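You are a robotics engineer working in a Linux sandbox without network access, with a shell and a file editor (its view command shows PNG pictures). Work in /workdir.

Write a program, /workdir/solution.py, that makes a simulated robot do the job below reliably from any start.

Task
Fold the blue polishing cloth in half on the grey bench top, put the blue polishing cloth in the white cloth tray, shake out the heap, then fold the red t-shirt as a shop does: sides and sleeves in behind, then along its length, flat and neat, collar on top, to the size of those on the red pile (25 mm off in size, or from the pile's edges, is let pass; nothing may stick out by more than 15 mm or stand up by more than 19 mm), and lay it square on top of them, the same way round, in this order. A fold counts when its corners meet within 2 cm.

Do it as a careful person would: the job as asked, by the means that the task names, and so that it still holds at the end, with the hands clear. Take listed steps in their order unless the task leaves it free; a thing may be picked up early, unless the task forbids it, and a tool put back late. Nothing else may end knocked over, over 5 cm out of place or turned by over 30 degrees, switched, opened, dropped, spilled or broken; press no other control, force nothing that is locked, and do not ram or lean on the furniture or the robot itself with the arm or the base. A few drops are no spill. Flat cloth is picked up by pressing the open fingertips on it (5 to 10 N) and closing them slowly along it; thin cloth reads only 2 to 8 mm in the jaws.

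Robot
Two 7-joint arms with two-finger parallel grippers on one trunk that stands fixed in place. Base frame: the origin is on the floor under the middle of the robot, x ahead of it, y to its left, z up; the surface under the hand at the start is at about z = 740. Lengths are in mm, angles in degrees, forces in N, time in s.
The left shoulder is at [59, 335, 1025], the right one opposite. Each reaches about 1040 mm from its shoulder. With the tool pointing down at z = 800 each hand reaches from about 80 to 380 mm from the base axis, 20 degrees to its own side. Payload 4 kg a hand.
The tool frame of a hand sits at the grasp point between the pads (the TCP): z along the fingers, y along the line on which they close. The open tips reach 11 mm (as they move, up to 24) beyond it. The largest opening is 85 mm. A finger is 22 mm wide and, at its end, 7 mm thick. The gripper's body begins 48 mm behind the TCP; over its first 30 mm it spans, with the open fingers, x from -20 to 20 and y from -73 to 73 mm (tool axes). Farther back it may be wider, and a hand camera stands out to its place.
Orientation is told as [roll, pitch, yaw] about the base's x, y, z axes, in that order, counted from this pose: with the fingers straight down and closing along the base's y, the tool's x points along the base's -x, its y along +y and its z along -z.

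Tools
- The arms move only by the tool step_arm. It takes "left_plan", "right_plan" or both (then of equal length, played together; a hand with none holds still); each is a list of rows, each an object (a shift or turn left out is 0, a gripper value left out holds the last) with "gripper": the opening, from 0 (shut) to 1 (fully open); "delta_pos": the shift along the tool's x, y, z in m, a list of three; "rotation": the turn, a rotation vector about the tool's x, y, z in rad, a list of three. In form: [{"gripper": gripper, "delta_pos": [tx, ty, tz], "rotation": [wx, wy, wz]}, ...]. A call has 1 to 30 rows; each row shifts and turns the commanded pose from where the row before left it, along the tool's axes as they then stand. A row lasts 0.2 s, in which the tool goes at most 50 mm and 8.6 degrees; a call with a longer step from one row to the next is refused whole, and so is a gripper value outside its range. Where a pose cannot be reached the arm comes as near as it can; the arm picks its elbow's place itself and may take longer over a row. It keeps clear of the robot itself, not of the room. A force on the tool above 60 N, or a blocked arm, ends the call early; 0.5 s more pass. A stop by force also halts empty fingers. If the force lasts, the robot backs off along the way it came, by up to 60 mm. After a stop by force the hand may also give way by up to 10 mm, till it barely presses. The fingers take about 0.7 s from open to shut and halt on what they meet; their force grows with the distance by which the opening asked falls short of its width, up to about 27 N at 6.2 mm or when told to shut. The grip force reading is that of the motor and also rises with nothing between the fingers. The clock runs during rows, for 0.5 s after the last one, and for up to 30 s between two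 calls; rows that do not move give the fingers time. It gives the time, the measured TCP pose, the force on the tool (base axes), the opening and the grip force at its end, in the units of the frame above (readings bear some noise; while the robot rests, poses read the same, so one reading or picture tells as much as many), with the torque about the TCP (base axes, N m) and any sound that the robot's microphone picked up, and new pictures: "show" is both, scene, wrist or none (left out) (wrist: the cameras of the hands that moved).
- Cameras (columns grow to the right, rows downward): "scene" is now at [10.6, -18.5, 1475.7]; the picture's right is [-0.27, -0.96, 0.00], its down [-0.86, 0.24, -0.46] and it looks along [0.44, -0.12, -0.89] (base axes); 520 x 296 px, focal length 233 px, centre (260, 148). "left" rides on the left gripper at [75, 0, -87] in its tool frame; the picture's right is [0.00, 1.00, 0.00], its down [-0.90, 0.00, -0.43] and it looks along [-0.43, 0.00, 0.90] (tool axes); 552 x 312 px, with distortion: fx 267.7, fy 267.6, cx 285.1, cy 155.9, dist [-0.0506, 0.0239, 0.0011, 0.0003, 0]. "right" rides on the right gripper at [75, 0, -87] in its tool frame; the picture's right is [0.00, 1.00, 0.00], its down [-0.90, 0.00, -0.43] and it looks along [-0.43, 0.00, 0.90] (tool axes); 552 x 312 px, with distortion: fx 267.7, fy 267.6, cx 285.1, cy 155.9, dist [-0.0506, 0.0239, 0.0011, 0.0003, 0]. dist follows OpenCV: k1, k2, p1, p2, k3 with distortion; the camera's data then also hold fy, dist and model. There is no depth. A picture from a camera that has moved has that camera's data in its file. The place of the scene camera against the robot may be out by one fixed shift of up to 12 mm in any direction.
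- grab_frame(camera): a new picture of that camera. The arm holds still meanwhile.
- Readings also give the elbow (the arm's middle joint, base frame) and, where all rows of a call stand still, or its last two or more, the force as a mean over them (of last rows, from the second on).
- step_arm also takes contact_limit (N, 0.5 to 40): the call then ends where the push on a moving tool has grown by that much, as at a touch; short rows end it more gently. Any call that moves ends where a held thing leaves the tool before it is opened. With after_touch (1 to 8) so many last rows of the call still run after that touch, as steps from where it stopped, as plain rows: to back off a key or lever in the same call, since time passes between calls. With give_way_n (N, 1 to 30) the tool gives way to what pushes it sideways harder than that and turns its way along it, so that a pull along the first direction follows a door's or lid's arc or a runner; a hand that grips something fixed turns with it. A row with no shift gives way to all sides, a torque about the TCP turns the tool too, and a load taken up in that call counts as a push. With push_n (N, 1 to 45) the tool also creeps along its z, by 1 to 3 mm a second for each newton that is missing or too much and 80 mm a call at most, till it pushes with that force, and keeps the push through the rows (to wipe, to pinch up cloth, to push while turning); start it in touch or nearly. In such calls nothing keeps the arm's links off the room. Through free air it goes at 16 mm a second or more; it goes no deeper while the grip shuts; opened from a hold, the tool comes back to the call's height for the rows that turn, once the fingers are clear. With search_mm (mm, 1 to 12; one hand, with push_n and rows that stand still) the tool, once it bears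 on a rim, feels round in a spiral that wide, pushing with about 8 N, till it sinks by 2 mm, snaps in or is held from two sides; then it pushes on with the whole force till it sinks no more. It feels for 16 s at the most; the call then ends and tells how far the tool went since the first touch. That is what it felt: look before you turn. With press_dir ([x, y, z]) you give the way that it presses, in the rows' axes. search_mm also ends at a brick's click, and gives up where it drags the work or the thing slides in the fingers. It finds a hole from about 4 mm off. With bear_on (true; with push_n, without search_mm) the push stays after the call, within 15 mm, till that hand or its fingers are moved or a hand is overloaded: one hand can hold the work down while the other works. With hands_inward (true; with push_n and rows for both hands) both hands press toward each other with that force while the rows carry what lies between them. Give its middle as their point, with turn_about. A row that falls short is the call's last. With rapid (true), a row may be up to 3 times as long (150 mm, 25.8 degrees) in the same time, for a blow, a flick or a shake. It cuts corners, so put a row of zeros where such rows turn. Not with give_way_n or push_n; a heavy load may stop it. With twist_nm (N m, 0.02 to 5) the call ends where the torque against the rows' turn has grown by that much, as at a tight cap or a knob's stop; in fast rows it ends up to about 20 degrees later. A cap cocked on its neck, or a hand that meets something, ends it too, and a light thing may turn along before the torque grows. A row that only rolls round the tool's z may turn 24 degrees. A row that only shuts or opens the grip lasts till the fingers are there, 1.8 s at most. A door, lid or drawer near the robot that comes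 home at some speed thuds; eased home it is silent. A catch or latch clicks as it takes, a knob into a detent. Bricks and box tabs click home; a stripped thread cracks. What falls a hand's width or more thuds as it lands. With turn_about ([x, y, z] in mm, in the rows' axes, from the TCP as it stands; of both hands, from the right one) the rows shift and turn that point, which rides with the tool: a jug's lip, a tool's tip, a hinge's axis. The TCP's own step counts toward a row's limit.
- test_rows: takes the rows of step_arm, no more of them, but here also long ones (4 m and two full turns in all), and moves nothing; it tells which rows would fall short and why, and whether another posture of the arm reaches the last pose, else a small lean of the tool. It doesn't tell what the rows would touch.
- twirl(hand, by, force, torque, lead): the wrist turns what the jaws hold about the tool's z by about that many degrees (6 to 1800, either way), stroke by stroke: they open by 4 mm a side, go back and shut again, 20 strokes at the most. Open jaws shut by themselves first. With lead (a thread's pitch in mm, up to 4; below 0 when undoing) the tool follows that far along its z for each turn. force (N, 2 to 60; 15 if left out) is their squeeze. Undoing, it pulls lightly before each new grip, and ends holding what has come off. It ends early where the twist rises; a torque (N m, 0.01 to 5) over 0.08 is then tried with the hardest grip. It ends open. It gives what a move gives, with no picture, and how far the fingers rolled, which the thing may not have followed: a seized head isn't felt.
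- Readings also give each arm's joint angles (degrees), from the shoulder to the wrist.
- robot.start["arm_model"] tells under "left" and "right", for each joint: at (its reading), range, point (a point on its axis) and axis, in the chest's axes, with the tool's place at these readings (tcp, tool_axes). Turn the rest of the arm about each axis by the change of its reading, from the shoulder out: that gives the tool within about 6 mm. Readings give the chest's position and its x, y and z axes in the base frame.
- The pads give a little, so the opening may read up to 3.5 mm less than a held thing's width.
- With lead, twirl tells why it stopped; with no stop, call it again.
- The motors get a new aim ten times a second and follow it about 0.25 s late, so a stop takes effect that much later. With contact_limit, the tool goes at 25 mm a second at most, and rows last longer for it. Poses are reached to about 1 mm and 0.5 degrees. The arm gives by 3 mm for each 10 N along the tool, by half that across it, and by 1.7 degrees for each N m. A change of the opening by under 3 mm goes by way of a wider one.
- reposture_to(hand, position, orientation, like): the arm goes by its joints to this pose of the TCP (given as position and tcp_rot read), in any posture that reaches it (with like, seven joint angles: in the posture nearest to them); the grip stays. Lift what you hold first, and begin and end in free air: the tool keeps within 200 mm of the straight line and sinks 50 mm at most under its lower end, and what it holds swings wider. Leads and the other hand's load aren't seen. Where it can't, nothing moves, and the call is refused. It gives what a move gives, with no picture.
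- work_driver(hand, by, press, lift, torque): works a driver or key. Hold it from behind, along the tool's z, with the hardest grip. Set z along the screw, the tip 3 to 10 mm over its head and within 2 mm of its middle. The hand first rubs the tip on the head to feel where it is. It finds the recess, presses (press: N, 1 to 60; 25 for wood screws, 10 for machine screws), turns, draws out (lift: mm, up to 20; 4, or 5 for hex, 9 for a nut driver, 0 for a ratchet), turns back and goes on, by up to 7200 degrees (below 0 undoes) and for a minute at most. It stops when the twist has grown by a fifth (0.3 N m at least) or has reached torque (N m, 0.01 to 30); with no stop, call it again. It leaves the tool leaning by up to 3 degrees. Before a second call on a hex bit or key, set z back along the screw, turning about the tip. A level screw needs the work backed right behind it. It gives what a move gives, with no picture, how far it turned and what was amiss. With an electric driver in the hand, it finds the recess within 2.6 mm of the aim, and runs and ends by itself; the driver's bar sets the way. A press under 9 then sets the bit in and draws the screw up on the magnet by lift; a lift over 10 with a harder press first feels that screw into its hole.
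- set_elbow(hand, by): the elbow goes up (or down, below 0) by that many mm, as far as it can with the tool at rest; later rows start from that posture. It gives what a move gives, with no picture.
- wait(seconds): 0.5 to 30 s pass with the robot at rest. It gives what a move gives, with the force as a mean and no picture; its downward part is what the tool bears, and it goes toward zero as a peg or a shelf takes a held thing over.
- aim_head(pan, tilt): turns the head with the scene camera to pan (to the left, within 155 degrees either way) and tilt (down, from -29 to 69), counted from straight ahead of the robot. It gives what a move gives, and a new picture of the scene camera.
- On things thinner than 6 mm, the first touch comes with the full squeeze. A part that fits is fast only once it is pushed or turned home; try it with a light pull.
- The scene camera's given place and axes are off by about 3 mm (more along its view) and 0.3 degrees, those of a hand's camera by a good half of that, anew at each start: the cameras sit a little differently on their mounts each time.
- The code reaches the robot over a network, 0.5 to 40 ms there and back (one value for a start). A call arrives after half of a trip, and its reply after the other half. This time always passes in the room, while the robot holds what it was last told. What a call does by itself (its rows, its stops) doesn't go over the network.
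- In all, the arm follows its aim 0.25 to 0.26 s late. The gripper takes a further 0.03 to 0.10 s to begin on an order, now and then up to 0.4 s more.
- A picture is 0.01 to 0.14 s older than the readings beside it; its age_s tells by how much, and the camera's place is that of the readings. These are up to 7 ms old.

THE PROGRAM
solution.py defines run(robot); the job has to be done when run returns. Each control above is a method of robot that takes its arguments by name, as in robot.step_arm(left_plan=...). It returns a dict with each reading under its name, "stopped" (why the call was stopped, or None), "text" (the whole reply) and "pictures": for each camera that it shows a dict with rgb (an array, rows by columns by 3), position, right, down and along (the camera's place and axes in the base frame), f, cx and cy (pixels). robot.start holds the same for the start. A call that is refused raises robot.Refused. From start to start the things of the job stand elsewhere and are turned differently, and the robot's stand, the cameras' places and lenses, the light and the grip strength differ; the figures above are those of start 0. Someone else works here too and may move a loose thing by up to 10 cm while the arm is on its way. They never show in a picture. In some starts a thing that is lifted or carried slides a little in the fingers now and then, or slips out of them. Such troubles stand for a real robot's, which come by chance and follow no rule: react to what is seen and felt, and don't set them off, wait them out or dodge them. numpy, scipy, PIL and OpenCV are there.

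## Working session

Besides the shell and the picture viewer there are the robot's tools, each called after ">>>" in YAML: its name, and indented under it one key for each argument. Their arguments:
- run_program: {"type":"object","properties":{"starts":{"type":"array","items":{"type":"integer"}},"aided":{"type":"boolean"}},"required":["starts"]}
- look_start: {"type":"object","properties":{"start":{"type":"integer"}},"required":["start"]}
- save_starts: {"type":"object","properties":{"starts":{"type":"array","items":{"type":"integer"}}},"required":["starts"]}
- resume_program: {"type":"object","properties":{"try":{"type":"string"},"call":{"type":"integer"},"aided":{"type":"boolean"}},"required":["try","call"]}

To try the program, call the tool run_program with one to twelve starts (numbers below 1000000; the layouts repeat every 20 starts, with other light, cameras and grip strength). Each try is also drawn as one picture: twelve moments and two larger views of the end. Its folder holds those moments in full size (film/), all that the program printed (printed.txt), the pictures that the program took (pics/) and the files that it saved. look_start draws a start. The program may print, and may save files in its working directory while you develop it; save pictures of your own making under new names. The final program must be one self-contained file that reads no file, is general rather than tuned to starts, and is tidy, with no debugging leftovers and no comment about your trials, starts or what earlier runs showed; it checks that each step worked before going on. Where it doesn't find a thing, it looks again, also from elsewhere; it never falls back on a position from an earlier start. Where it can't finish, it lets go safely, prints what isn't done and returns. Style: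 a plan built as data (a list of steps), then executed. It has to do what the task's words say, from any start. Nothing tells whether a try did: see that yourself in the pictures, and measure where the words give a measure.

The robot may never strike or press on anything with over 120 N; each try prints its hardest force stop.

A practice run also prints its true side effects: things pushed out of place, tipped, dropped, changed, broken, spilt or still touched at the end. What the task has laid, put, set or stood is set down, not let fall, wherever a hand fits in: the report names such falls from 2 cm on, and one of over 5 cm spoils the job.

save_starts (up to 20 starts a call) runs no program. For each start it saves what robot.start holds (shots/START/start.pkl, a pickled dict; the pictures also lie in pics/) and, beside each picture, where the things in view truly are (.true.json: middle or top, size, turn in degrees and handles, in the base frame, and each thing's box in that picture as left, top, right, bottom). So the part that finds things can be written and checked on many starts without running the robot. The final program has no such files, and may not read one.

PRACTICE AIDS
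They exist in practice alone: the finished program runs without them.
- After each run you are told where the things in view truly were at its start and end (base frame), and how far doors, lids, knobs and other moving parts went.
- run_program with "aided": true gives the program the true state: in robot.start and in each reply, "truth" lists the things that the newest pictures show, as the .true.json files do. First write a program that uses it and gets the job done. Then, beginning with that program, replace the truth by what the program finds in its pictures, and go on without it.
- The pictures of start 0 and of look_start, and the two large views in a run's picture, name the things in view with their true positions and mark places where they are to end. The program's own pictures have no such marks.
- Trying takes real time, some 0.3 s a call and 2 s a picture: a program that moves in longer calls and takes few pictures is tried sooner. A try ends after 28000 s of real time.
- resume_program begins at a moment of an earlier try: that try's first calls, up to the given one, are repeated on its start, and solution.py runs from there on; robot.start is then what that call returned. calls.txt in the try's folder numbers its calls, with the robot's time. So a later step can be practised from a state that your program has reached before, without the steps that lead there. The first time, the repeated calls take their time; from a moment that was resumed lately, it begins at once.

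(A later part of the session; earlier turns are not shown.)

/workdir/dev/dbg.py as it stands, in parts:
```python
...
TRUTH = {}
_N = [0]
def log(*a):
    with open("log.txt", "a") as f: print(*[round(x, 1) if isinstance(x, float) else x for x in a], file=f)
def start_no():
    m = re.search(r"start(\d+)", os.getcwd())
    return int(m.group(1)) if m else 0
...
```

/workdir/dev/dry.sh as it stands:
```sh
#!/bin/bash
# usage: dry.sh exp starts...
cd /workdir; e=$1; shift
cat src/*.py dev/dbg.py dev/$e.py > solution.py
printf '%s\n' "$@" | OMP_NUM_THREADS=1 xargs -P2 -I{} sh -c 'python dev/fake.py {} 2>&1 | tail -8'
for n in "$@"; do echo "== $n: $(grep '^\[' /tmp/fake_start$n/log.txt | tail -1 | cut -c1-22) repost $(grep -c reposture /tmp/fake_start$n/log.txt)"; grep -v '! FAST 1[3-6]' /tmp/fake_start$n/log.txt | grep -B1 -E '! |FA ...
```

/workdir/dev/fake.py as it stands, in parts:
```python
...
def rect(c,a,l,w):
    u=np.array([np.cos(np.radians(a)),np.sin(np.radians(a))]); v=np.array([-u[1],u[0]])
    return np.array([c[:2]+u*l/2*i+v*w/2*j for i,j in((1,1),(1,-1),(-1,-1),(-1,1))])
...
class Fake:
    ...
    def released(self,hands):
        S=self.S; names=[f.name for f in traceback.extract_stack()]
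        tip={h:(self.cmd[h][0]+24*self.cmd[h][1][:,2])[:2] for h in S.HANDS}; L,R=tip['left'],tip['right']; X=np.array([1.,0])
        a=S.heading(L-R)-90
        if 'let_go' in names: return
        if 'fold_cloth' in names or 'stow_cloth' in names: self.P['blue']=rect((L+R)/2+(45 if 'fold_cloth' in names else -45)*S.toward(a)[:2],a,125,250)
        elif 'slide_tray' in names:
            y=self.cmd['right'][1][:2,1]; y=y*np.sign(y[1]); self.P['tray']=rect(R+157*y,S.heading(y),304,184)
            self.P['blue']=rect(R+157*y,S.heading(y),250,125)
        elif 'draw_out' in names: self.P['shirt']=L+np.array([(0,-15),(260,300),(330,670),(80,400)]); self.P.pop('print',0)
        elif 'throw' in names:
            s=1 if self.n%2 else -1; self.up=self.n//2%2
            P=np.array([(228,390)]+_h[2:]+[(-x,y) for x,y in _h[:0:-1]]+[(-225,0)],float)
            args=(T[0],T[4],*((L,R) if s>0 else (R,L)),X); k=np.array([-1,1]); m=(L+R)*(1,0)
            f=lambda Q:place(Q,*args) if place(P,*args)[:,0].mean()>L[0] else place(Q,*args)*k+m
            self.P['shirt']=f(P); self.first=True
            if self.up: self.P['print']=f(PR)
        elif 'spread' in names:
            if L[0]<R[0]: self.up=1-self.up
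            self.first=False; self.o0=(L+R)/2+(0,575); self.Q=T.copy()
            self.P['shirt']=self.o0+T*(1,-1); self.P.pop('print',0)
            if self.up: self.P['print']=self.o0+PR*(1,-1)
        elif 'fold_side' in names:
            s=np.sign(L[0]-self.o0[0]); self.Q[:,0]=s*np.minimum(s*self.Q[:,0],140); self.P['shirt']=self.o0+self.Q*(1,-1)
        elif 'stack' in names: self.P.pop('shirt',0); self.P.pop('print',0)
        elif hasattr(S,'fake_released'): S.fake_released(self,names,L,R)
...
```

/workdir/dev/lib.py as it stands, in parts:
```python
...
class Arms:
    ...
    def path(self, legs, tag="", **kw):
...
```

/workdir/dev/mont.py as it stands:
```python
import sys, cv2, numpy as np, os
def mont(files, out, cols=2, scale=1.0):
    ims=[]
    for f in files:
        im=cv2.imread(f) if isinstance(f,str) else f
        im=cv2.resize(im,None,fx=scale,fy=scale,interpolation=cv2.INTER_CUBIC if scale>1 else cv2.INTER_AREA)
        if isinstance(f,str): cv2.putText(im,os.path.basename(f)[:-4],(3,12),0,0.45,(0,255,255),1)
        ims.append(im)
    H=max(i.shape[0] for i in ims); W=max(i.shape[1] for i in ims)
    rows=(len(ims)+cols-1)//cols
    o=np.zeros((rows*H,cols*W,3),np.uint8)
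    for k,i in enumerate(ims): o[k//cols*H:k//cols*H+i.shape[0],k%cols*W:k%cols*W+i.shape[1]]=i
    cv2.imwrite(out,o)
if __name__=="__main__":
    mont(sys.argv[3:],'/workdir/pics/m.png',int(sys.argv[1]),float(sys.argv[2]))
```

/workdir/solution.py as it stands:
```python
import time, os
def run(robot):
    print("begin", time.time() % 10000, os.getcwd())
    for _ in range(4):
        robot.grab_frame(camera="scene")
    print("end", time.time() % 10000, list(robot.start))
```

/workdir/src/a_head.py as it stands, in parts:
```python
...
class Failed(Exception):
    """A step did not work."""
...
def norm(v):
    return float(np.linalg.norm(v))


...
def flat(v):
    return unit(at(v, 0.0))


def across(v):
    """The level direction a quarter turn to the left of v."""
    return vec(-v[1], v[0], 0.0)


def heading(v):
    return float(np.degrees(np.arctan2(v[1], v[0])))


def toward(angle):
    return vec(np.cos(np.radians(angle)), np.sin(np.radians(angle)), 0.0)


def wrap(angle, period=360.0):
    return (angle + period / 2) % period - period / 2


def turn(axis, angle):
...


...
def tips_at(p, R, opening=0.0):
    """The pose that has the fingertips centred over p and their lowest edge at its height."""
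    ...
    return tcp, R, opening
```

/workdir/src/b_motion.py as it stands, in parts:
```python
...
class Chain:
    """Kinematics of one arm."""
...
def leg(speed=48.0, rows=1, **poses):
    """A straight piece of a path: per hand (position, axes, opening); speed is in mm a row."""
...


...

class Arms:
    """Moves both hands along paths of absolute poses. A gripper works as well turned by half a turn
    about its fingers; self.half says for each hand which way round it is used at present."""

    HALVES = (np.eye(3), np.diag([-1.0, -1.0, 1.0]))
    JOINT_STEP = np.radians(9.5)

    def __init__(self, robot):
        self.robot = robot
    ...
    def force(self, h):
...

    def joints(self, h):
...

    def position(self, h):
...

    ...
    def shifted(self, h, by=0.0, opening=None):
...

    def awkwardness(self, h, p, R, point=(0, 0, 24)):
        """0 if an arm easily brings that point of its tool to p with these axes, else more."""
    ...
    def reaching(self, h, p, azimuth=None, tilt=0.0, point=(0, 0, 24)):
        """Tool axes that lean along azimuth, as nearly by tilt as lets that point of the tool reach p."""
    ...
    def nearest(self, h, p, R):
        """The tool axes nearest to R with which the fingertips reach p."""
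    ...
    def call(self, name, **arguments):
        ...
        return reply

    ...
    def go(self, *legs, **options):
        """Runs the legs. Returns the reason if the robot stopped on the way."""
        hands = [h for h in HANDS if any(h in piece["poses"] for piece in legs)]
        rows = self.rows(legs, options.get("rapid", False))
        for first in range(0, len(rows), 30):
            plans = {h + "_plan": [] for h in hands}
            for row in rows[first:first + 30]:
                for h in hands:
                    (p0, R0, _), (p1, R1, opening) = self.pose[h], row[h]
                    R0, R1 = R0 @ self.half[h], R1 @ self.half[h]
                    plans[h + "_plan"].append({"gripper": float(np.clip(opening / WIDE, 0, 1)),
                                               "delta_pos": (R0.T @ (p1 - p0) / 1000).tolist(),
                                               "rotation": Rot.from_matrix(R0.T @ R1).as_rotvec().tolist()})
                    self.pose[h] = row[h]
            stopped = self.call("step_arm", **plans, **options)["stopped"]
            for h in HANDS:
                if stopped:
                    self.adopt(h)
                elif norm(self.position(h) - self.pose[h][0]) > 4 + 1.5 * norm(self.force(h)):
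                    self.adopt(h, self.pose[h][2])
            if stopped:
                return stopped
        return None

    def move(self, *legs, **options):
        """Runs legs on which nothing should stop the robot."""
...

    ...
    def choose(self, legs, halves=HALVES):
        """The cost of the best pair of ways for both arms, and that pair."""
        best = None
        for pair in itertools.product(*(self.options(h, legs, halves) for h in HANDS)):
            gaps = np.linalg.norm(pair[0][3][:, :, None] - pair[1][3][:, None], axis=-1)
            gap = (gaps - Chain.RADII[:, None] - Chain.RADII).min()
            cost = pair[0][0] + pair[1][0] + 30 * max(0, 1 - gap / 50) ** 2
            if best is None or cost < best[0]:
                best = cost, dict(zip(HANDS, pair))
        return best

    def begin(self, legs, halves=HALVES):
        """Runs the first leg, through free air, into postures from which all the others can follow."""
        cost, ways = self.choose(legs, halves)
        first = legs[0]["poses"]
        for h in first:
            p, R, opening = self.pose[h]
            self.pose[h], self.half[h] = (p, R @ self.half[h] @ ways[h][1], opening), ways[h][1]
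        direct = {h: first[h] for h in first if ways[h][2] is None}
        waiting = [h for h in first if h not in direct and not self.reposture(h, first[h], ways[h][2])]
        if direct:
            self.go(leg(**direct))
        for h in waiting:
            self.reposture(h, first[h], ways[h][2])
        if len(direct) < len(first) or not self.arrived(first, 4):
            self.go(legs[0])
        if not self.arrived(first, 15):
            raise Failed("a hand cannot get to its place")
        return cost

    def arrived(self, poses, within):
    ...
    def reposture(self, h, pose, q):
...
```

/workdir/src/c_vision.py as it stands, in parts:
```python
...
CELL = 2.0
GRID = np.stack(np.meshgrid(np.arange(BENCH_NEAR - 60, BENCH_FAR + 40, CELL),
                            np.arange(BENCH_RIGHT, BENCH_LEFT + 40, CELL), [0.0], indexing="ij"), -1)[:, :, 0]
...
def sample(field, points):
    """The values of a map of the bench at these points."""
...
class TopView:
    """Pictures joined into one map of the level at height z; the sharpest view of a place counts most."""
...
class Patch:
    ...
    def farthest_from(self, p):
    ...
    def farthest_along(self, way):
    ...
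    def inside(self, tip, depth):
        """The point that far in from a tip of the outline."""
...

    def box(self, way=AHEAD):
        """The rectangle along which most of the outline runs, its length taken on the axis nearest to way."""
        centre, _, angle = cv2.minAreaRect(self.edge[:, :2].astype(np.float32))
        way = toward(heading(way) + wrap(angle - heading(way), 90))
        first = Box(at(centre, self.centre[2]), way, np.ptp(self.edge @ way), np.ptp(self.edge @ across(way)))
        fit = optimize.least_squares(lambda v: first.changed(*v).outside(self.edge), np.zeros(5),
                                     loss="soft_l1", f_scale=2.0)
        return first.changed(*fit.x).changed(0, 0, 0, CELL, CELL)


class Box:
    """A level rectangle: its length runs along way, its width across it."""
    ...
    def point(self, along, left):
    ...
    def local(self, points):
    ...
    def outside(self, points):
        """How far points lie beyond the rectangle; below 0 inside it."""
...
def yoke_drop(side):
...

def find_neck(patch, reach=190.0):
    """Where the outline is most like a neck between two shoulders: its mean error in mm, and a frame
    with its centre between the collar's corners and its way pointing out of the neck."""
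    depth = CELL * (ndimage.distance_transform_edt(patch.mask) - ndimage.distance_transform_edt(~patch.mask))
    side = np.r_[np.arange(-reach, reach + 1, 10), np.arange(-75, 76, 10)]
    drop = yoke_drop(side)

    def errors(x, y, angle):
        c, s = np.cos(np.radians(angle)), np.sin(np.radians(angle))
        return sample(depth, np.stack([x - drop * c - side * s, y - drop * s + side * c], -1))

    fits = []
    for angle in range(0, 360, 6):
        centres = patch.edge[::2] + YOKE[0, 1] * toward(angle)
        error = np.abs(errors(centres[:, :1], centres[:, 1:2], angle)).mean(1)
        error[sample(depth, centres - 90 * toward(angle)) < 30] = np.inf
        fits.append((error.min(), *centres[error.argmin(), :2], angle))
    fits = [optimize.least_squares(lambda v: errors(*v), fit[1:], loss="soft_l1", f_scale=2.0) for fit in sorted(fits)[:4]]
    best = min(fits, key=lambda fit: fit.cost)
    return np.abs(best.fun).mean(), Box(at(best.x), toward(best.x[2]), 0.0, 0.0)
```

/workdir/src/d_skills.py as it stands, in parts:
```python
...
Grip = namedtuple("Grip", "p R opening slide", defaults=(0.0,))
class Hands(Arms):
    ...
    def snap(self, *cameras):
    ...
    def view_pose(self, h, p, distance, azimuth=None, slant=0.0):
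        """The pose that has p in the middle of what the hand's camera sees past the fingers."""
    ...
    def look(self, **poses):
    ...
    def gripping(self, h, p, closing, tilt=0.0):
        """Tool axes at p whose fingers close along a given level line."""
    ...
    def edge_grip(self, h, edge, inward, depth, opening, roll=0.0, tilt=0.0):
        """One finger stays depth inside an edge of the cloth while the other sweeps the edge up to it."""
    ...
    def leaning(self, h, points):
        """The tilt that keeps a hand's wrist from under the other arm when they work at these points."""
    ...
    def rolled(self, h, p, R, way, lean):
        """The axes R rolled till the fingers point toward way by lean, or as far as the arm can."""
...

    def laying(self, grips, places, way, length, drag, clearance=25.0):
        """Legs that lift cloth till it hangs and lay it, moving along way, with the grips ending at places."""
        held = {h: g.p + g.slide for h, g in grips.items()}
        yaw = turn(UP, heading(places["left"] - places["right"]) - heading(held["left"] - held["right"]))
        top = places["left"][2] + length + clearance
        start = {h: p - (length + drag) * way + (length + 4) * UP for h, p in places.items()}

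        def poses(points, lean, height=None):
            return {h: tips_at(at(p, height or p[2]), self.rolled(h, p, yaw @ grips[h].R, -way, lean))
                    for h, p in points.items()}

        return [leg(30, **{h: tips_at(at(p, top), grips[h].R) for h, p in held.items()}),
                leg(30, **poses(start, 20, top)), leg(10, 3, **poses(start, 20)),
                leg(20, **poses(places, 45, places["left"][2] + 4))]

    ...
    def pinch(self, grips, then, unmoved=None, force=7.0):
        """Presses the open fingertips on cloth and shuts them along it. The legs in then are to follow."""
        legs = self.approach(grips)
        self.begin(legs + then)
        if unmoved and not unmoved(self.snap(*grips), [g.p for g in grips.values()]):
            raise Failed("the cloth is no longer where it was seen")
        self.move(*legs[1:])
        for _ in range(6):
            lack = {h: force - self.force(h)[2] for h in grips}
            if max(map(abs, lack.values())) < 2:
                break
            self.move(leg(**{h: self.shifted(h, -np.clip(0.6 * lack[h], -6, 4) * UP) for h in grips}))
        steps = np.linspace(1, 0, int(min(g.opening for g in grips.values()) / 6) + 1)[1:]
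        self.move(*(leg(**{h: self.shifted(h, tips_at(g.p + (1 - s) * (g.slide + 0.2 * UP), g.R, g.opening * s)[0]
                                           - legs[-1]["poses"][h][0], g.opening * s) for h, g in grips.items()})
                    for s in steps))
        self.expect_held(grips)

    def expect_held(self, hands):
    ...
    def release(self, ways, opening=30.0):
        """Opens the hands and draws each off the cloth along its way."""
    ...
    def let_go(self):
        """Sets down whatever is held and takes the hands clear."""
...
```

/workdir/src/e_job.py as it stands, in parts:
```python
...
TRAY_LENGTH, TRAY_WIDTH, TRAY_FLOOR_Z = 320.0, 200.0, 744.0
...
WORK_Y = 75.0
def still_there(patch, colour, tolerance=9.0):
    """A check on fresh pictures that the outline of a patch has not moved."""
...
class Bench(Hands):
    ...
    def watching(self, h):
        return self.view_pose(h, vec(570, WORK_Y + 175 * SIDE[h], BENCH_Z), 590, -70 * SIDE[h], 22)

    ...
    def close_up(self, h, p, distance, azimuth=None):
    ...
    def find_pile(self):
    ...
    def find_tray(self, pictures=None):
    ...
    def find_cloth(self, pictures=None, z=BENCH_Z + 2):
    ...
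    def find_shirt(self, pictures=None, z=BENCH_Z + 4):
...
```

```bash
cd /workdir; cp -r src src_009; python - <<'E'
import re
def sub(f,a,b,n=1):
    s=open(f).read(); assert a in s,(f,a); open(f,'w').write(s.replace(a,b,n))
sub('src/c_vision.py','''    def box(self, way=AHEAD):''','''    def crossing(self, p, way):
        """Where a line from the inner point p along way leaves the patch."""
        points = at(p) + np.arange(900)[:, None] * way
        steps = np.argmax(sample(self.mask, points) < 0.5)
        if steps == 0:
            raise Failed("the cloth does not lie as it should")
        return points[steps]

    def box(self, way=AHEAD):''')
sub('src/c_vision.py','def find_neck(patch, reach=190.0)','def find_neck(patch, reach=150.0)')
sub('src/d_skills.py','''        steps = np.linspace(1, 0, int(min(g.opening for g in grips.values()) / 6) + 1)[1:]
        self.move(*(leg(**{h: self.shifted(h, tips_at(g.p + (1 - s) * (g.slide + 0.2 * UP), g.R, g.opening * s)[0]
                                           - legs[-1]["poses"][h][0], g.opening * s) for h, g in grips.items()})
                    for s in steps))
''','''

        def closing(h, s, rub):
            g = grips[h]
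            p = tips_at(g.p + (1 - s) * g.slide + rub * flat(g.R[:, 0]), g.R, g.opening * s)[0]
            return self.shifted(h, p - legs[-1]["poses"][h][0], g.opening * s)

        steps = np.linspace(1, 0, int(max(g.opening for g in grips.values()) / 5) + 1)[1:]
        rows = [leg(**{h: closing(h, s, 0.55 * (-1) ** i) for h in grips}) for i, s in enumerate(steps)]
        self.move(*rows, rows[-1])
'''[1:])
sub('src/d_skills.py','''    def laying(self, grips''','''    def giving(self, h, p, R, way, lean):
        """The axes R rolled toward way by lean. Where that does not reach p, the roll gives before the tilt."""
        def axes(v):
            return turn(across(way), -v[0]) @ R @ turn(LEFT, v[1])

        def cost(v):
            return np.hypot(0.3 * (v[0] - lean), v[1]) + self.awkwardness(h, p, axes(v))

        first = vec(lean, 0)
        return axes(first if cost(first) == 0 else optimize.minimize(
            cost, first, method="Nelder-Mead", tol=0.3, options={"initial_simplex": first + 20 * np.eye(3, 2)}).x)

    def laying(self, grips''')
sub('src/e_job.py','vec(570, WORK_Y + 175 * SIDE[h], BENCH_Z), 590, -70 * SIDE[h], 22)','vec(540, WORK_Y + 175 * SIDE[h], BENCH_Z), 590, -80 * SIDE[h], 22)')
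E
cat > src/f_cloth.py <<'E'


FOLD_PLACE = vec(740, WORK_Y, BENCH_Z)
TRAY_ROUTE = [Box(vec(x, y, TRAY_FLOOR_Z), LEFT, TRAY_LENGTH, TRAY_WIDTH)
              for x, y in ((575, 215), (760, 200), (820, 100), (875, -100), (875, -570))]


class ClothJob(Bench):
    """The polishing cloth and its tray."""

    def fold_cloth(self):
        """Lifts the cloth by its middle line, so that the halves hang together, and lays it down like that."""
        cloth = self.find_cloth()
        cloth = self.find_cloth(self.close_up("left", cloth.centre, 420, 0))
        box = cloth.box()
        corners = [cloth.farthest_along(a * box.way + b * across(box.way)) for b in (1, -1) for a in (1, -1)]
        middles = {"left": (corners[0] + corners[1]) / 2, "right": (corners[2] + corners[3]) / 2}
        line = flat(middles["left"] - middles["right"])
        points = {h: at(p) - 20 * SIDE[h] * line for h, p in middles.items()}
        grips = {h: Grip(p, self.reaching(h, p, heading(line)), 36) for h, p in points.items()}
        half = norm(points["left"] - points["right"]) / 2
        places = {h: FOLD_PLACE + 12 * AHEAD + SIDE[h] * half * LEFT for h in HANDS}
        legs = self.laying(grips, places, -AHEAD, box.length / 2 - 18, 25)
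        self.pinch(grips, legs, still_there(cloth, "blue"), 8)
        self.carry(*legs)
        self.release({h: -0.5 * AHEAD for h in HANDS}, 24)
        self.cloth = self.find_cloth(self.close_up("left", FOLD_PLACE + 60 * AHEAD, 300, 0))

    def stow_cloth(self):
        """Takes the folded cloth by its fold and lays it in the tray."""
        pictures = self.close_up("left", (self.tray.centre + self.cloth.centre) / 2, 480, 0)
        cloth, tray = self.find_cloth(pictures), self.find_tray(pictures)
        box = cloth.box()
        half = box.width / 2 - 28
        grips = {h: self.edge_grip(h, cloth.crossing(box.point(0, SIDE[h] * half), -box.way), box.way, 23, 42, V["broll"])
                 for h in HANDS}
        places = {h: tray.point(SIDE[h] * half, box.length / 2 - 22) for h in HANDS}
        legs = self.laying(grips, places, across(tray.way), box.length - 15, 10, 45)
        self.pinch(grips, legs, still_there(cloth, "blue"), 5)
        self.carry(*legs)
        self.release({h: 0.4 * across(tray.way) for h in HANDS}, 20)
        self.cloth = self.find_cloth(self.close_up("left", tray.centre, 360, 0), TRAY_FLOOR_Z + 3)

    def slide_tray(self, places, tilt):
        """Takes the tray by the rim at its right end and slides it through these places."""
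        def holding(box, opening=0.0, height=0.0):
            rim = at(box.point(3 - TRAY_LENGTH / 2, 0), TRAY_FLOOR_Z + 5 + height)
            return tips_at(rim, aim(heading(box.way) - 90, tilt), opening)

        tray = self.find_tray(self.close_up("right", self.tray.centre, 400))
        self.tray_home = self.tray_home or tray
        legs = [leg(right=holding(tray, 30, 130), left=self.watching("left")), leg(30, right=holding(tray, 30, 25)),
                leg(12, right=holding(tray, 30))]
        slide = [leg(35, right=holding(box)) for box in places]
        self.begin(legs + slide)
        self.move(*legs[1:], leg(rows=3, right=holding(tray)))
        self.expect_held(["right"])
        self.carry(*slide)
        self.release({"right": 0 * UP}, 26)
        self.tray = places[-1]

    def fetch_tray(self):
        self.slide_tray(TRAY_ROUTE[:1], 14)

    def park_tray(self):
        self.slide_tray(TRAY_ROUTE[1:], 40)

    def return_tray(self):
        self.slide_tray(TRAY_ROUTE[-2::-1], 40)
        self.slide_tray([self.tray_home], 14)
        self.find_tray(self.close_up("right", self.tray.centre, 400))
E
cat > src/g_shirt.py <<'E'


SHIRT_LENGTH, SHIRT_WIDTH = 645.0, 450.0
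HANG, LAID = vec(520, 500, BENCH_Z + 650), vec(450, -150, BENCH_Z + 6)


class ShirtJob(ClothJob):
    """The t-shirt."""

    def shake(self, times):
        """Flicks the hands up and down from the wrist."""
        down, up = dict(self.pose), {}
        for h, (p, R, opening) in down.items():
            raised = turn(across(R[:, 2]), -21) @ R
            up[h] = (p + Chain.TOOL * (raised - R)[:, 2], raised, opening)
        self.carry(*[leg(60, **up), leg(60, **down), leg(**down)] * times, rapid=True)

    def draw_out(self, shirt, tip):
        """Hangs the shirt from a tip and lays it out lengthwise. Returns where that tip ends."""
        p = at(shirt.inside(tip, 18))
        R = self.reaching("left", p)
        top, end = vec(*V["top"], BENCH_Z + 830), vec(350, -270, BENCH_Z + 10)
        legs = [leg(left=tips_at(p + 200 * UP, R)),
                leg(left=self.holding("left", vec(600, (p[1] + 450) / 2, BENCH_Z + 620), 60)),
                leg(left=self.holding("left", vec(720, 420, top[2]), 80, 0)),
                leg(left=self.holding("left", top, 80)),
                leg(V["sink"], left=self.holding("left", at(top + (end - top) * V["lead"], BENCH_Z + 700), 70)),
                leg(left=self.holding("left", at(top + (end - top) * 0.6, BENCH_Z + 330), 45)),
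                leg(left=self.holding("left", end, 25))]
        self.pinch({"left": Grip(p, R, 50)}, legs)
        self.carry(*legs[:4])
        self.carry(*legs[4:])
        self.release({"left": flat(end - top)}, 50)
        return [end]

    def throw(self, shirt, tips):
        """Hangs the shirt from two opposite tips, draws them apart, shakes it and lays it toward the robot.
        Returns where the tips end."""
        points = {h: at(shirt.inside(p, 16)) for h, p in zip(HANDS, sorted(tips, key=lambda p: -p[1]))}
        grips = {h: Grip(p, self.reaching(h, p, None, self.leaning(h, points)), 44) for h, p in points.items()}
        middle, half = (points["left"] + points["right"]) / 2, (points["left"] - points["right"]) / 2
        angle, slack = wrap(heading(half) - 90), min(norm(half), 320)
        top = vec(520, WORK_Y, BENCH_Z + 505)

        def both(centre, offset, tilt, speed=48.0):
            return leg(speed, **{h: self.holding(h, centre + SIDE[h] * offset, tilt) for h in HANDS})

        def laying(width):
            swing = [(590, 505), (660, 505), (715, 490), (745, 440), (745, 370)]
            return ([both(vec(x, WORK_Y, BENCH_Z + z), width * LEFT, 62, 150) for x, z in swing],
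                    [both(vec(545, WORK_Y, BENCH_Z + 180), width * LEFT, 45),
                     both(vec(345, WORK_Y, BENCH_Z + 8), width * LEFT, 30)])

        lift = [both(middle + (top - middle) * s, toward(90 + angle * (1 - s)) * (norm(half) + (slack - norm(half)) * s), 25 + 37 * s)
                for s in (0.25, 0.5, 0.75, 1.0)]
        apart = both(top, 400 * LEFT, 62, 5)
        self.pinch(grips, lift + [apart] + sum(laying(370), []))
        self.carry(*lift)
        self.go(apart, contact_limit=2.0)
        self.expect_held(HANDS)
        width = norm(self.tips("left") - self.tips("right")) / 2 - 3
        log("RESULT width", 2 * width)
        self.shake(2)
        self.carry({**both(top, width * LEFT, 62), "rows": 4})
        swing, lay = laying(width)
        self.carry(*swing, rapid=True)
        self.carry(*lay)
        ends = [self.tips(h) for h in HANDS]
        self.release({h: 0.5 * SIDE[h] * LEFT - 0.5 * AHEAD for h in HANDS}, 44)
        return ends

    def shake_out(self):
        """Hangs and shakes the heap by its farthest tips until the neck and both shoulders lie open."""
        shirt = self.find_shirt()
        ends, drawn, thrown = [shirt.centre], 0, 0
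        for _ in range(10):
            check_time()
            hull = shirt.edge[cv2.convexHull(shirt.edge[:, :2].astype(np.float32), returnPoints=False)[:, 0]]
            fresh = [p for p in hull if min(norm(p - end) for end in ends) > 120] or hull
            tips = max(itertools.product(fresh, hull), key=lambda pair: norm(pair[0] - pair[1]))
            span = norm(tips[0] - tips[1])
            log("RESULT span", drawn, thrown, span)
            if span > (620 if 0 < thrown < 3 else 780 - 35 * drawn):
                ends, drawn, thrown = self.throw(shirt, tips), 0, thrown + 1
            else:
                tip = shirt.farthest_along(AHEAD) if thrown else shirt.farthest_from(ends[0])
                ends, drawn, thrown = self.draw_out(shirt, tip), drawn + 1, 0
            self.shirt = shirt = self.find_shirt()
            if thrown:
                error, neck = find_neck(shirt)
                log("RESULT neck", error, heading(neck.way), "area", shirt.area / 1000)
                if shirt.area > 160000 and error < (5.6 if 33 < abs(heading(neck.way)) < 50 else 4.7):
                    return
        raise Failed("the t-shirt does not fall open")

    def shoulder_grip(self, h, points, closing):
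        """A pinch that closes as nearly along that line as the arm allows and does not stretch the yoke."""
        p = points[h]

        def cost(angle):
            R = self.gripping(h, p, turn(UP, angle) @ closing)
            return abs(angle) / 2 + np.degrees(np.arccos(-0.9999 * R[2, 2])) + self.awkwardness(h, p, R)

        R = self.gripping(h, p, turn(UP, min(range(-80, 91, 10), key=cost)) @ closing)
        return Grip(p, R, 44, 22 * (R[:, 1] @ flat(points[OTHER[h]] - p)) * R[:, 1])

    def spread(self, neck, side, apart):
        """Hangs the shirt by its shoulders, the left hand on that side of the neck, and lays it across the bench
        with its collar to the right."""
        points = {}
        for h in HANDS:
            seam = neck.point(-yoke_drop(apart), side * SIDE[h] * apart)
            seen = self.shirt.edge[np.argmin(np.linalg.norm(self.shirt.edge - seam, axis=1))]
            points[h] = at(self.shirt.inside(seen, 14))
        grips = {h: self.shoulder_grip(h, points, turn(UP, 15 * side * SIDE[h]) @ neck.way) for h in HANDS}
        held = {h: g.p + g.slide for h, g in grips.items()}
        middle, half = (held["left"] + held["right"]) / 2, (held["left"] - held["right"]) / 2
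        line = heading(LAID - HANG) + 90
        angle = wrap(heading(half) - 90) + 90 - line

        def both(centre, turned, tilt, speed=48.0, wider=V["wider"]):
            poses = {}
            tips = {h: centre + SIDE[h] * (norm(half) + wider) * toward(line + angle * (1 - turned)) for h in HANDS}
            for h, p in tips.items():
                azimuth = -SIDE[h] * max(np.interp(p[0], (330, 650), (75, 30)), -SIDE[h] * heading(p - self.chain[h].shoulder))
                yaw = heading(grips[h].R[:, 1]) + 90 - angle * turned
                poses[h] = self.holding(h, p, max(tilt, self.leaning(h, tips)), azimuth, yaw)
            return leg(speed, **poses)

        over, touch = vec(490, 130, HANG[2]), HANG + 120 * flat(LAID - HANG) - 90 * UP
        lift = [leg(30, **{h: tips_at(p + 60 * UP, grips[h].R) for h, p in held.items()})]
        lift += [both(middle + (over - middle) * s, 0.7 * s * s, 70 * s) for s in (0.35, 0.6, 0.8, 1.0)]
        lift += [both((over + HANG) / 2, 0.9, 70), both(HANG, 1, 70, 30)]
        lay = [both(touch, 1, 62, 20), both((touch + LAID) / 2, 1, 25, 40), both(LAID, 1, 0, 35, 0)]
        self.pinch(grips, lift + lay)
        self.carry(*lift, {**lift[-1], "rows": 6})
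        self.carry(*lay)
        self.release({h: -0.7 * LEFT + 0.3 * SIDE[h] * AHEAD for h in HANDS}, 40)

    def face_up(self, neck):
        chest = Box(neck.point(-230, 0), neck.way, 260, 300)
        return ((self.view.light > 1.05) & self.shirt.mask & (chest.outside(GRID) < 0)).sum() * CELL ** 2 > 600

    def hem_corners(self, neck):
        return {side: at(self.shirt.farthest_along(side * across(neck.way) - neck.way)) for side in (1, -1)}

    def survey_shirt(self):
        """Looks steeply down on the shirt where it has been spread."""
        self.shirt = self.find_shirt(self.look(left=self.view_pose("left", vec(510, 310, BENCH_Z), 560, -60, 8),
                                               right=self.view_pose("right", vec(470, -90, BENCH_Z), 560, 70, 14)))

    def lay_flat(self):
        for turns in range(5):
            error, neck = find_neck(self.shirt)
            hem = neck.local(np.array(list(self.hem_corners(neck).values())))
            (length, skew), width, up = hem.mean(0), norm(hem[0] - hem[1]), self.face_up(neck)
            log("RESULT flat", error, heading(neck.way), "up" if up else "down", "hem", length, skew, width, "area", self.shirt.area / 1000)
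            if error > 5.6:
                raise Failed("the t-shirt's neck does not lie open")
            if turns and up and error < 4.3 and width > 405 and abs(length + SHIRT_LENGTH) < 40 and abs(skew) < 70:
                return
            check_time()
            side = 1 if up else -1
            self.spread(neck, side if side * neck.way[0] > -0.3 else -side, V["shoulder"])
            self.survey_shirt()
        raise Failed("the t-shirt does not come to lie flat")

    def fold_side(self, side, shoulder, hem):
        """Lifts the fold line of one side, so that the side and its sleeve hang, and lays the body back over them."""
        line = flat(hem - shoulder)
        ends = {h: self.shirt.crossing((shoulder + hem) / 2, SIDE[h] * line) for h in HANDS}
        out = -side * across(line)
        w, inset = V["hem"][side > 0]
        points = {"left": ends["left"] - inset * line, "right": ends["right"] + 18 * line}
        grips = {h: Grip(p, self.gripping(h, p, out), {"left": w, "right": 44}[h]) for h, p in points.items()}
        drag, pull = V["drag"], V["pull"]

        def both(height, lean, speed, rows=1, pull=0.0, drag=0.0):
            places = {h: p + height * (UP - out) + 5 * UP + drag * out + SIDE[h] * pull * line for h, p in points.items()}
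            return leg(speed, rows, **{h: tips_at(p, self.rolled(h, p, grips[h].R, -out, lean)) for h, p in places.items()})

        hang = 200
        legs = [both(30, 0, 15, 1, pull / 2), both(hang + 35, 0, 30, 1, pull), both(hang + 30, 0, 5, 3, pull), both(hang - 40, 5, 18, 1, pull),
                both(12, 25, 24, 1, pull, drag), both(0, 30, 6, 1, 2, drag)]
        self.pinch(grips, legs)
        log("RESULT fold", side, w, inset, "held", self.opening("left"), self.opening("right"))
        self.carry(*legs[:3])
        log("RESULT pull", pull, (self.force("right") - self.force("left")) @ line / 2)
        self.snap("scene")
        self.carry(*legs[3:])
        self.release({h: V["wipe"] * out + 0.2 * SIDE[h] * line for h in HANDS}, 24)
        self.survey_shirt()

    def fold_far_side(self):
        neck = find_neck(self.shirt)[1]
        hem, half = self.hem_corners(neck), self.pile.width / 2 + 4
        self.fold_side(1, neck.point(-yoke_drop(half), half), (hem[1] + hem[-1]) / 2 + (hem[1] - hem[-1]) * half / SHIRT_WIDTH)

    def fold_near_side(self):
        neck = find_neck(self.shirt, 120)[1]
        way = flat(neck.centre - self.shirt.centre)
        way = self.shirt.box(way).way
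        points = [self.shirt.crossing(neck.centre - d * way, across(way)) - (self.pile.width + 6) * across(way) for d in (90, 590)]
        self.fold_side(-1, *points)
        neck = find_neck(self.shirt, 120)[1]
        way = self.shirt.box(way).way
        log("RESULT strip", *[[round((self.shirt.crossing(neck.centre - d * way, s * across(way)) - neck.centre) @ across(way))
                               for d in (70, 200, 360, 500, 610)] for s in (1, -1)], "top", TRUTH.get("red t-shirt", {}).get("top_z"))

    def stack(self):
        """Lifts the strip at its cross fold, so that the hem's half hangs behind, and lays it on the pile."""
        self.find_pile()
        pile, strip = self.pile, self.shirt.box(-LEFT)
        neck = find_neck(self.shirt, 120)[1]
        hem = self.hem_corners(neck)
        line = flat(across(neck.way) + flat(hem[1] - hem[-1]))
        w, inset = V["mid"]
        ridge = w / 2 - 6
        length = pile.length + 28
        points = {h: self.shirt.crossing(neck.centre - length * strip.way, SIDE[h] * line) - inset * SIDE[h] * line for h in HANDS}
        middle, half = (points["left"] + points["right"]) / 2, norm(points["left"] - points["right"]) / 2
        end = pile.point(ridge - 3 - pile.length / 2, 0) + V["height"] * UP
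        needed = self.reaching("left", end + half * across(pile.way), heading(pile.way) - 90)
        tilts = {"left": np.degrees(np.arccos(-0.9999 * needed[2, 2])), "right": 25}
        grips = {h: Grip(p, self.reaching(h, p, heading(-SIDE[h] * line), tilts[h]), w) for h, p in points.items()}
        angle = wrap(heading(across(pile.way)) - heading(line))
        hang = length - ridge

        def both(centre, half, turned, lean, speed=35.0, rows=1):
            yaw, poses = turn(UP, angle * turned), {}
            for h in HANDS:
                p, R = centre + SIDE[h] * half * (yaw @ line), yaw @ grips[h].R
                axes = self.giving(h, p, R, -across(yaw @ line), lean)
                poses[h] = tips_at(p + 12 * ((axes - R)[:, 2] @ yaw @ line) * (yaw @ line), axes)
            return leg(speed, rows, **poses)

        top = middle + vec(0, -120, hang + 25)
        start = end + (hang - V["short"]) * pile.way + hang * UP
        over = start + 25 * UP

        def laying(half):
            return ([both(top + (over - top) * s + 25 * (1 - s) * UP, half, t, 50 * s) for s, t in ((0.25, 0.6), (0.5, 0.9), (0.75, 1), (1, 1))],
                    [both(over, half, 1, 50, 5, 4)] +
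                    [both(start + (end - start) * s, half, 1, 50 + (V["lean"] - 50) * s, 20) for s in (0.05, 0.25, 0.5, 0.75, 1)])

        lift = [both(middle + 60 * UP, half + 2, 0, 0, 15), both(top, half + 2, 0.15, 0, 30)]
        log("RESULT tilts", tilts["left"], np.degrees(np.arccos(-0.9999 * grips["left"].R[2, 2])))
        self.pinch(grips, lift + sum(laying(half), []), None, 7)
        log("RESULT mid", w, inset, "held", self.opening("left"), self.opening("right"))
        self.carry(*lift)
        self.go(both(top, half + 25, 0.15, 0, 2), contact_limit=V["taut"])
        self.expect_held(HANDS)
        taut = norm(self.tips("left") - self.tips("right")) / 2 - 3
        log("RESULT taut", 2 * half, 2 * taut, self.opening("left"), self.opening("right"))
        self.snap("scene", "right")
        carry, lay = laying(taut)
        self.carry(*carry)
        self.snap("scene")
        self.carry(*lay)
        self.snap("scene", "left", "right")
        self.release({h: 0.3 * SIDE[h] * across(pile.way) - V["off"] * pile.way for h in HANDS}, 28)
        self.find_pile()
        seen, self.pile = self.pile, pile
        log("RESULT packet", seen.length, seen.width, pile.local(seen.centre), wrap(heading(seen.way) - heading(pile.way)), "top", TRUTH.get("red t-shirt", {}).get("top_z"))
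        picture = self.look(right=self.view_pose("right", pile.centre, 400, 60, 55))[0]
        cv2.imwrite("side.jpg", np.clip(picture.colour * 140, 0, 255).astype(np.uint8)[..., ::-1])
E
cat > dev/e8.py <<'E'

_v = start_no() % 20
HEM = [(64, 18), (52, 18), (76, 18), (64, 13), (64, 25), (56, 14)]
V = dict(broll=[10, 16][_v % 2], shoulder=[175, 190][_v % 2], wider=[5, 12][_v // 6 % 2],
         top=[(880, 460), (800, 560)][_v // 2 % 2], sink=[20, 30][_v // 2 % 2], lead=[0.18, 0.03][_v // 2 % 2],
         hem=(HEM[_v % 6], HEM[(_v + 1 + _v // 6) % 6]), pull=[10, 18, 26][_v % 3], drag=[4, 14][_v // 3 % 2], wipe=[0.7, 1.5][_v // 2 % 2],
         mid=[(64, 20), (80, 20), (64, 34), (80, 34)][_v % 4], lean=[20, 45, 35][_v // 4 % 3], height=[10, 18][_v // 3 % 2],
         short=[0, 50][_v // 6 % 2], taut=[2.0, 3.5][_v // 2 % 2], off=[0.8, 1.6][_v % 3 % 2])

class Late(Exception): pass
def check_time():
    if time.time() - _T0 > 2700: raise Late()

def run(robot):
    j = ShirtJob(robot)
    log(V)
    j.call("aim_head", pan=-5, tilt=50)
    plan = [j.find_pile, j.find_tray, j.fold_cloth, j.fetch_tray, j.stow_cloth, j.park_tray, j.shake_out, j.lay_flat, j.fold_far_side, j.fold_near_side, j.stack, j.return_tray]
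    i = fails = 0
    while i < len(plan) and fails < 4:
        log("STEP", plan[i].__name__, _N[0])
        try:
            plan[i]()
            i += 1
        except Late:
            return
        except Failed as e:
            log("RESULT FAILED", plan[i].__name__, e)
            j.let_go()
            fails += 1
            if 6 < i < 11: i = 6
E
python - <<'E'
def sub(f,a,b,n=1):
    s=open(f).read(); assert a in s,(f,a); open(f,'w').write(s.replace(a,b,n))
sub('/workdir/dev/fake.py',"(45 if 'fold_cloth' in names else -45)","50")
sub('/workdir/dev/fake.py',"            self.P['blue']=rect(R+157*y","            if 'fetch_tray' not in names: self.P['blue']=rect(R+157*y")
sub('/workdir/dev/fake.py',"            if L[0]<R[0]: self.up=1-self.up\n","            if not self.first: self.up=1\n")
sub('/workdir/dev/fake.py',"elif 'fold_side' in names","elif 'fold_side' in names")
E
time LINES_MAX=16 dev/dry.sh e8 0 1 2 7
```

```text
  File "/workdir/solution.py", line 1226, in _logged
    r = _call(self, name, **kw)
  File "/workdir/solution.py", line 285, in call
    reply = getattr(self.robot, name)(**arguments)
  File "/workdir/dev/fake.py", line 71, in step_arm
    assert np.linalg.norm(row['delta_pos'])<=0.05*(3 if rapid else 1)+1e-9 and np.degrees(np.linalg.norm(row['rotation']))<=8.6*(3 if rapid else 1)
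           ^^^^^^^^^^^^^^^^^^^^^^^^^^^^^^^^^^^^^^^^^^^^^^^^^^^^^^^^^^^^^^^^^^^^^^^^^^^^^^^^^^^^^^^^^^^^^^^^^^^^^^^^^^^^^^^^^^^^^^^^^^^^^^^^^^^^^^^^
AssertionError
  File "/workdir/solution.py", line 1226, in _logged
    r = _call(self, name, **kw)
  File "/workdir/solution.py", line 285, in call
    reply = getattr(self.robot, name)(**arguments)
  File "/workdir/dev/fake.py", line 71, in step_arm
    assert np.linalg.norm(row['delta_pos'])<=0.05*(3 if rapid else 1)+1e-9 and np.degrees(np.linalg.norm(row['rotation']))<=8.6*(3 if rapid else 1)
           ^^^^^^^^^^^^^^^^^^^^^^^^^^^^^^^^^^^^^^^^^^^^^^^^^^^^^^^^^^^^^^^^^^^^^^^^^^^^^^^^^^^^^^^^^^^^^^^^^^^^^^^^^^^^^^^^^^^^^^^^^^^^^^^^^^^^^^^^
AssertionError
== 0: [121 10s t=263.9] spre repost 12
[52] close_up/begin 15 | l [502,468,1176] j[-42,30,-8,54,-30,110,107] 
    ! GAP -25
RESULT flat 0.9 -90.0 down hem -643.7 9.7 428.0 area 302.9
   plan cost parts 336.1 14.9 gap 12.6 7 56 shelf (-122, 36) (-104, 11)
[116] pinch/begin 1 | l [281,-161,891] j[44,45,-40,79,30,66,-73] | r [621,-161,891] j[-11,71,-88,67,72,95,139]
   plan cost 367.7
[121] spread/carry 30 | l [681,515,1376] j[-52,66,-152,50,86,85,175] | r [346,494,1404] j[60,41,-34,35,40,24,-80] 
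    ! MISS left 71
== 1: [122 11s t=268.6] spre repost 12
[54] close_up/begin 15 | l [502,468,1176] j[-60,37,-52,53,-8,104,91] 
    ! GAP -25
RESULT flat 0.8 -89.9 down hem -643.7 8.9 430.0 area 303.3
   plan cost parts 386.4 14.6 gap 76.5 8 57 shelf (-109, 36) (-89, 11)
[117] pinch/begin 1 | l [269,-159,891] j[44,45,-41,81,31,66,-75] | r [636,-159,891] j[-10,72,-87,62,73,96,142]
   plan cost 401.0
[122] spread/carry 30 | l [694,517,1371] j[-52,66,-149,49,85,83,175] | r [334,496,1404] j[60,41,-34,37,36,23,-79] 
    ! MISS left 79 
== 2: [178 15s t=372.9] clos repost 16
[52] close_up/begin 15 | l [502,468,1176] j[-60,37,-52,53,-8,104,92] 
    ! GAP -25
[121] fold_side/release 13 | l [636,421,933] j[-9,56,-6,40,8,99,96] | r [625,122,933] j[38,56,1,39,-3,74,52] 
    ! MISS left 5
RESULT tilts 32.0 28.0
   plan cost parts 11.2 35.6 gap 91.2 10 45 shelf (-30, 8) (-142, 5)
[140] pinch/begin 1 | l [583,118,890] j[0,69,-65,44,42,102,138] | r [321,116,890] j[76,33,3,99,32,45,-95]
   plan cost 46.9
   see v164_tray [879,-570,744] 90.0 302 184
   plan cost parts 0.1 92.3 gap 217.7 29 30 shelf (-238, 0) (-38, 1)
[165] slide_tray/begin 7 | l [502,468,1176] j[-44,30,-13,54,-28,109,106] | r [868,-726,905] j[-32,80,33,2,-56,65,37]
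   plan cost 92.4
[169] slide_tray/release 8 | r [565,58,936] j[91,55,74,94,-48,35,-11]
   plan cost parts 0.1 75.7 gap 192.7 9 12 shelf (-238, 0) (-173, 11)
[172] close_up/begin 1 | l [502,468,1176] j[-44,30,-13,54,-28,109,106] | r [539,177,1040] j[30,55,-64,39,54,87,-19]
   plan cost 75.8
== 7: [175 15s t=355.4] clos repost 15
[118] fold_side/release 13 | l [637,417,933] j[-8,56,-5,40,8,99,96] | r [626,124,933] j[47,57,33,40,-33,77,64] 
    ! MISS left 5
   see v161_tray [880,-569,744] 90.2 304 185
   plan cost parts 0.1 65.2 gap 250.0 29 30 shelf (-238, 0) (-38, 1)
[162] slide_tray/begin 7 | l [502,468,1176] j[-44,30,-13,54,-28,109,106] | r [869,-725,905] j[-33,80,-21,2,-2,64,37]
   plan cost 65.3
[166] slide_tray/release 8 | r [565,58,936] j[84,46,56,93,-17,27,-35]
   plan cost parts 0.1 46.5 gap 203.0 9 12 shelf (-238, 0) (-173, 11)
[169] close_up/begin 1 | l [502,468,1176] j[-44,30,-13,54,-28,109,106] | r [539,177,1040] j[34,50,-42,40,35,82,-13]
   plan cost 46.6
real	0m26.696s
user	0m51.048s
sys	0m1.125s
```

```bash
cd /workdir; ls /tmp/fake_start2/ | tr '\n' ' '; python dev/mont.py 3 0.7 $(ls /tmp/fake_start2/v*_shirt.jpg | tail -4 | head -3)
```

```text
log.txt side.jpg v007_pile.jpg v009_pile.jpg v013_tray.jpg v017_cloth.jpg v021_cloth.jpg v033_cloth.jpg v035_tray.jpg v041_cloth.jpg v041_tray.jpg v050_cloth.jpg v054_tray.jpg v067_shirt.jpg v080_shirt.jpg v097_shirt.jpg v111_shirt.jpg v124_shirt.jpg v135_shirt.jpg v137_pile.jpg v160_pile.jpg v164_tray.jpg v173_tray.jpg v179_tray.jpg 
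```

View /workdir/pics/m.png

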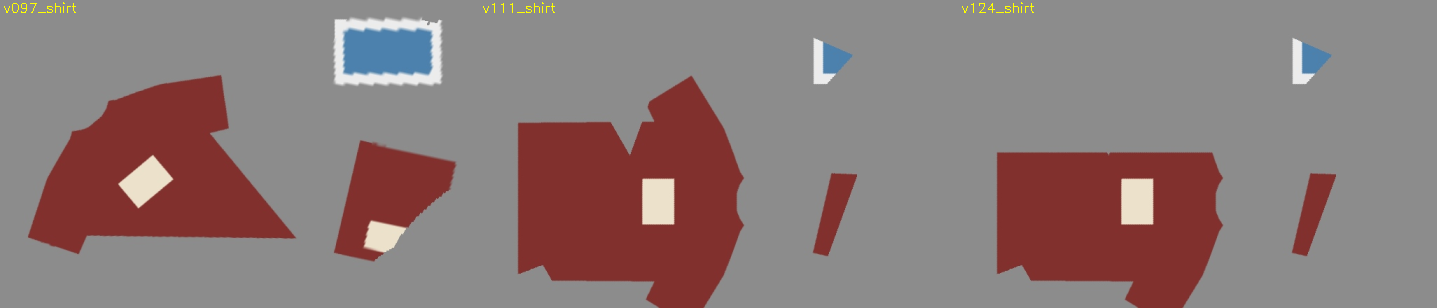

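```bash
cd /workdir; python - <<'E'
def sub(f,a,b,n=1):
    s=open(f).read(); assert a in s,(f,a); open(f,'w').write(s.replace(a,b,n))
sub('src/b_motion.py','''        for first in range(0, len(rows), 30):
            plans = {h + "_plan": [] for h in hands}
            for row in rows[first:first + 30]:''','''        while rows:
            plans = {h + "_plan": [] for h in hands}
            for row in rows[:30]:''')
sub('src/b_motion.py','''                return stopped
        return None''','''                return stopped
            rows = rows[30:] and self.rows([leg(49.0, **rows[30])]) + rows[31:]
        return None''')
sub('src/b_motion.py','''            gaps = np.linalg.norm(pair[0][3][:, :, None] - pair[1][3][:, None], axis=-1)
            gap = (gaps - Chain.RADII[:, None] - Chain.RADII).min()
            cost = pair[0][0] + pair[1][0] + 30 * max(0, 1 - gap / 50) ** 2''','''            cost = pair[0][0] + pair[1][0] + 30 * max(0, 1 - clearance(pair[0][3], pair[1][3]) / 50) ** 2''')
sub('src/b_motion.py','''class Arms:''','''def clearance(a, b):
    """The least gap between the spheres of two arms."""
    return (np.linalg.norm(a[..., None, :] - b[..., None, :, :], axis=-1) - Chain.RADII[:, None] - Chain.RADII).min()


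class Arms:''')
sub('src/b_motion.py','''        waiting = [h for h in first if h not in direct and not self.reposture(h, first[h], ways[h][2])]
        if direct:
            self.go(leg(**direct))
        for h in waiting:
            self.reposture(h, first[h], ways[h][2])
''','''        if len(direct) == len(first):
            self.go(leg(**direct))
        else:
            order = sorted(first, key=lambda h: -min(clearance(ways[h][3][:12], ways[OTHER[h]][3][0]),
                                                     clearance(ways[h][3][11], ways[OTHER[h]][3][:12])))
            for h in order + order[:1]:
                if self.arrived({h: first[h]}, 10):
                    continue
                if h in direct:
                    self.go(leg(**direct))
                else:
                    self.reposture(h, first[h], ways[h][2])
''')
sub('src/d_skills.py','drag, clearance=25.0)','drag, spare=25.0)')
sub('src/d_skills.py','length + clearance','length + spare')
sub('src/f_cloth.py','''            return tips_at(rim, aim(heading(box.way) - 90, tilt), opening)''','''            R = aim(heading(box.way) - 90, tilt)
            return tips_at(rim, self.nearest("right", rim, R) if height > 50 else R, opening)''')
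sub('src/g_shirt.py','turn(UP, 15 * side * SIDE[h]) @ neck.way','turn(UP, (20 - 5 * side) * SIDE[h]) @ neck.way')
sub('src/g_shirt.py','def spread(self, neck, side, apart):','def spread(self, neck, side, apart, end):')
s=open('src/g_shirt.py').read()
a=s.index('    def spread'); b=s.index('    def face_up')
s=s[:a]+s[a:b].replace('LAID','end')+s[b:]
open('src/g_shirt.py','w').write(s)
sub('src/g_shirt.py','''            self.spread(neck, side if side * neck.way[0] > -0.3 else -side, V["shoulder"])
''','''            if side * neck.way[0] > -0.3:
                self.spread(neck, side, V["shoulder"], LAID)
            else:
                self.spread(neck, -side, V["shoulder"], LAID + vec(70, 30, 0))
''')
E
cat src/*.py > /tmp/S.py; cat > dev/t8.py <<'E'
import sys; sys.path[:0]=['/tmp','/workdir/dev']
import S, fake, numpy as np, cv2
from S import *
from mont import mont
ims=[]
for L,R in [((500,300,580,-85,10),(480,-70,580,85,14)),((500,260,600,-85,12),(480,-40,600,85,18)),((640,230,580,0,15),(400,0,560,10,5)),((420,260,560,0,0),(640,-30,560,15,15))]:
    j=S.ShirtJob(fake.Fake(S,0))
    P=j.look(**{h:j.view_pose(h,vec(a[0],a[1],740),*a[2:]) for h,a in zip(HANDS,(L,R))})
    print([p.position.round() for p in P],[np.degrees(j.joints(h)).round() for h in HANDS])
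    im=np.zeros(GRID.shape,np.uint8)
    for k,p in enumerate(P): im[...,k+1]=TopView([p],744).seen*200
    im[...,0]=(Box(vec(490,150,0),AHEAD,580,680).outside(GRID)<0)*255
    ims.append(im[::-1,::-1].copy())
mont(ims,'/workdir/pics/m.png',4,0.5)
E
python dev/t8.py
```

```text
[array([ 492.,  390., 1313.]), array([ 468., -210., 1303.])] [array([-29.,  23.,  -3.,  53., -23., 111., 105.]), array([  8.,  11.,  21.,  75., -33.,  97.,  94.])]
[array([ 490.,  374., 1329.]), array([ 464., -225., 1311.])] [array([-48.,  28., -45.,  51.,  -7., 109.,  89.]), array([  5.,  11.,  22.,  76., -37.,  99.,  97.])]
[array([ 489.,  230., 1300.]), array([ 352.,   -9., 1298.])] [array([-16.,  -6., -32.,  93.,   6.,  64., -18.]), array([ 62.,   3.,  -2.,  81.,  16.,  84., -53.])]
[array([ 419.,  260., 1300.]), array([ 500.,  -67., 1281.])] [array([-17., -10., -25.,  89.,  -2.,  86.,  -9.]), array([ 49.,   4.,  11.,  87.,  12.,  61., -26.])]
```

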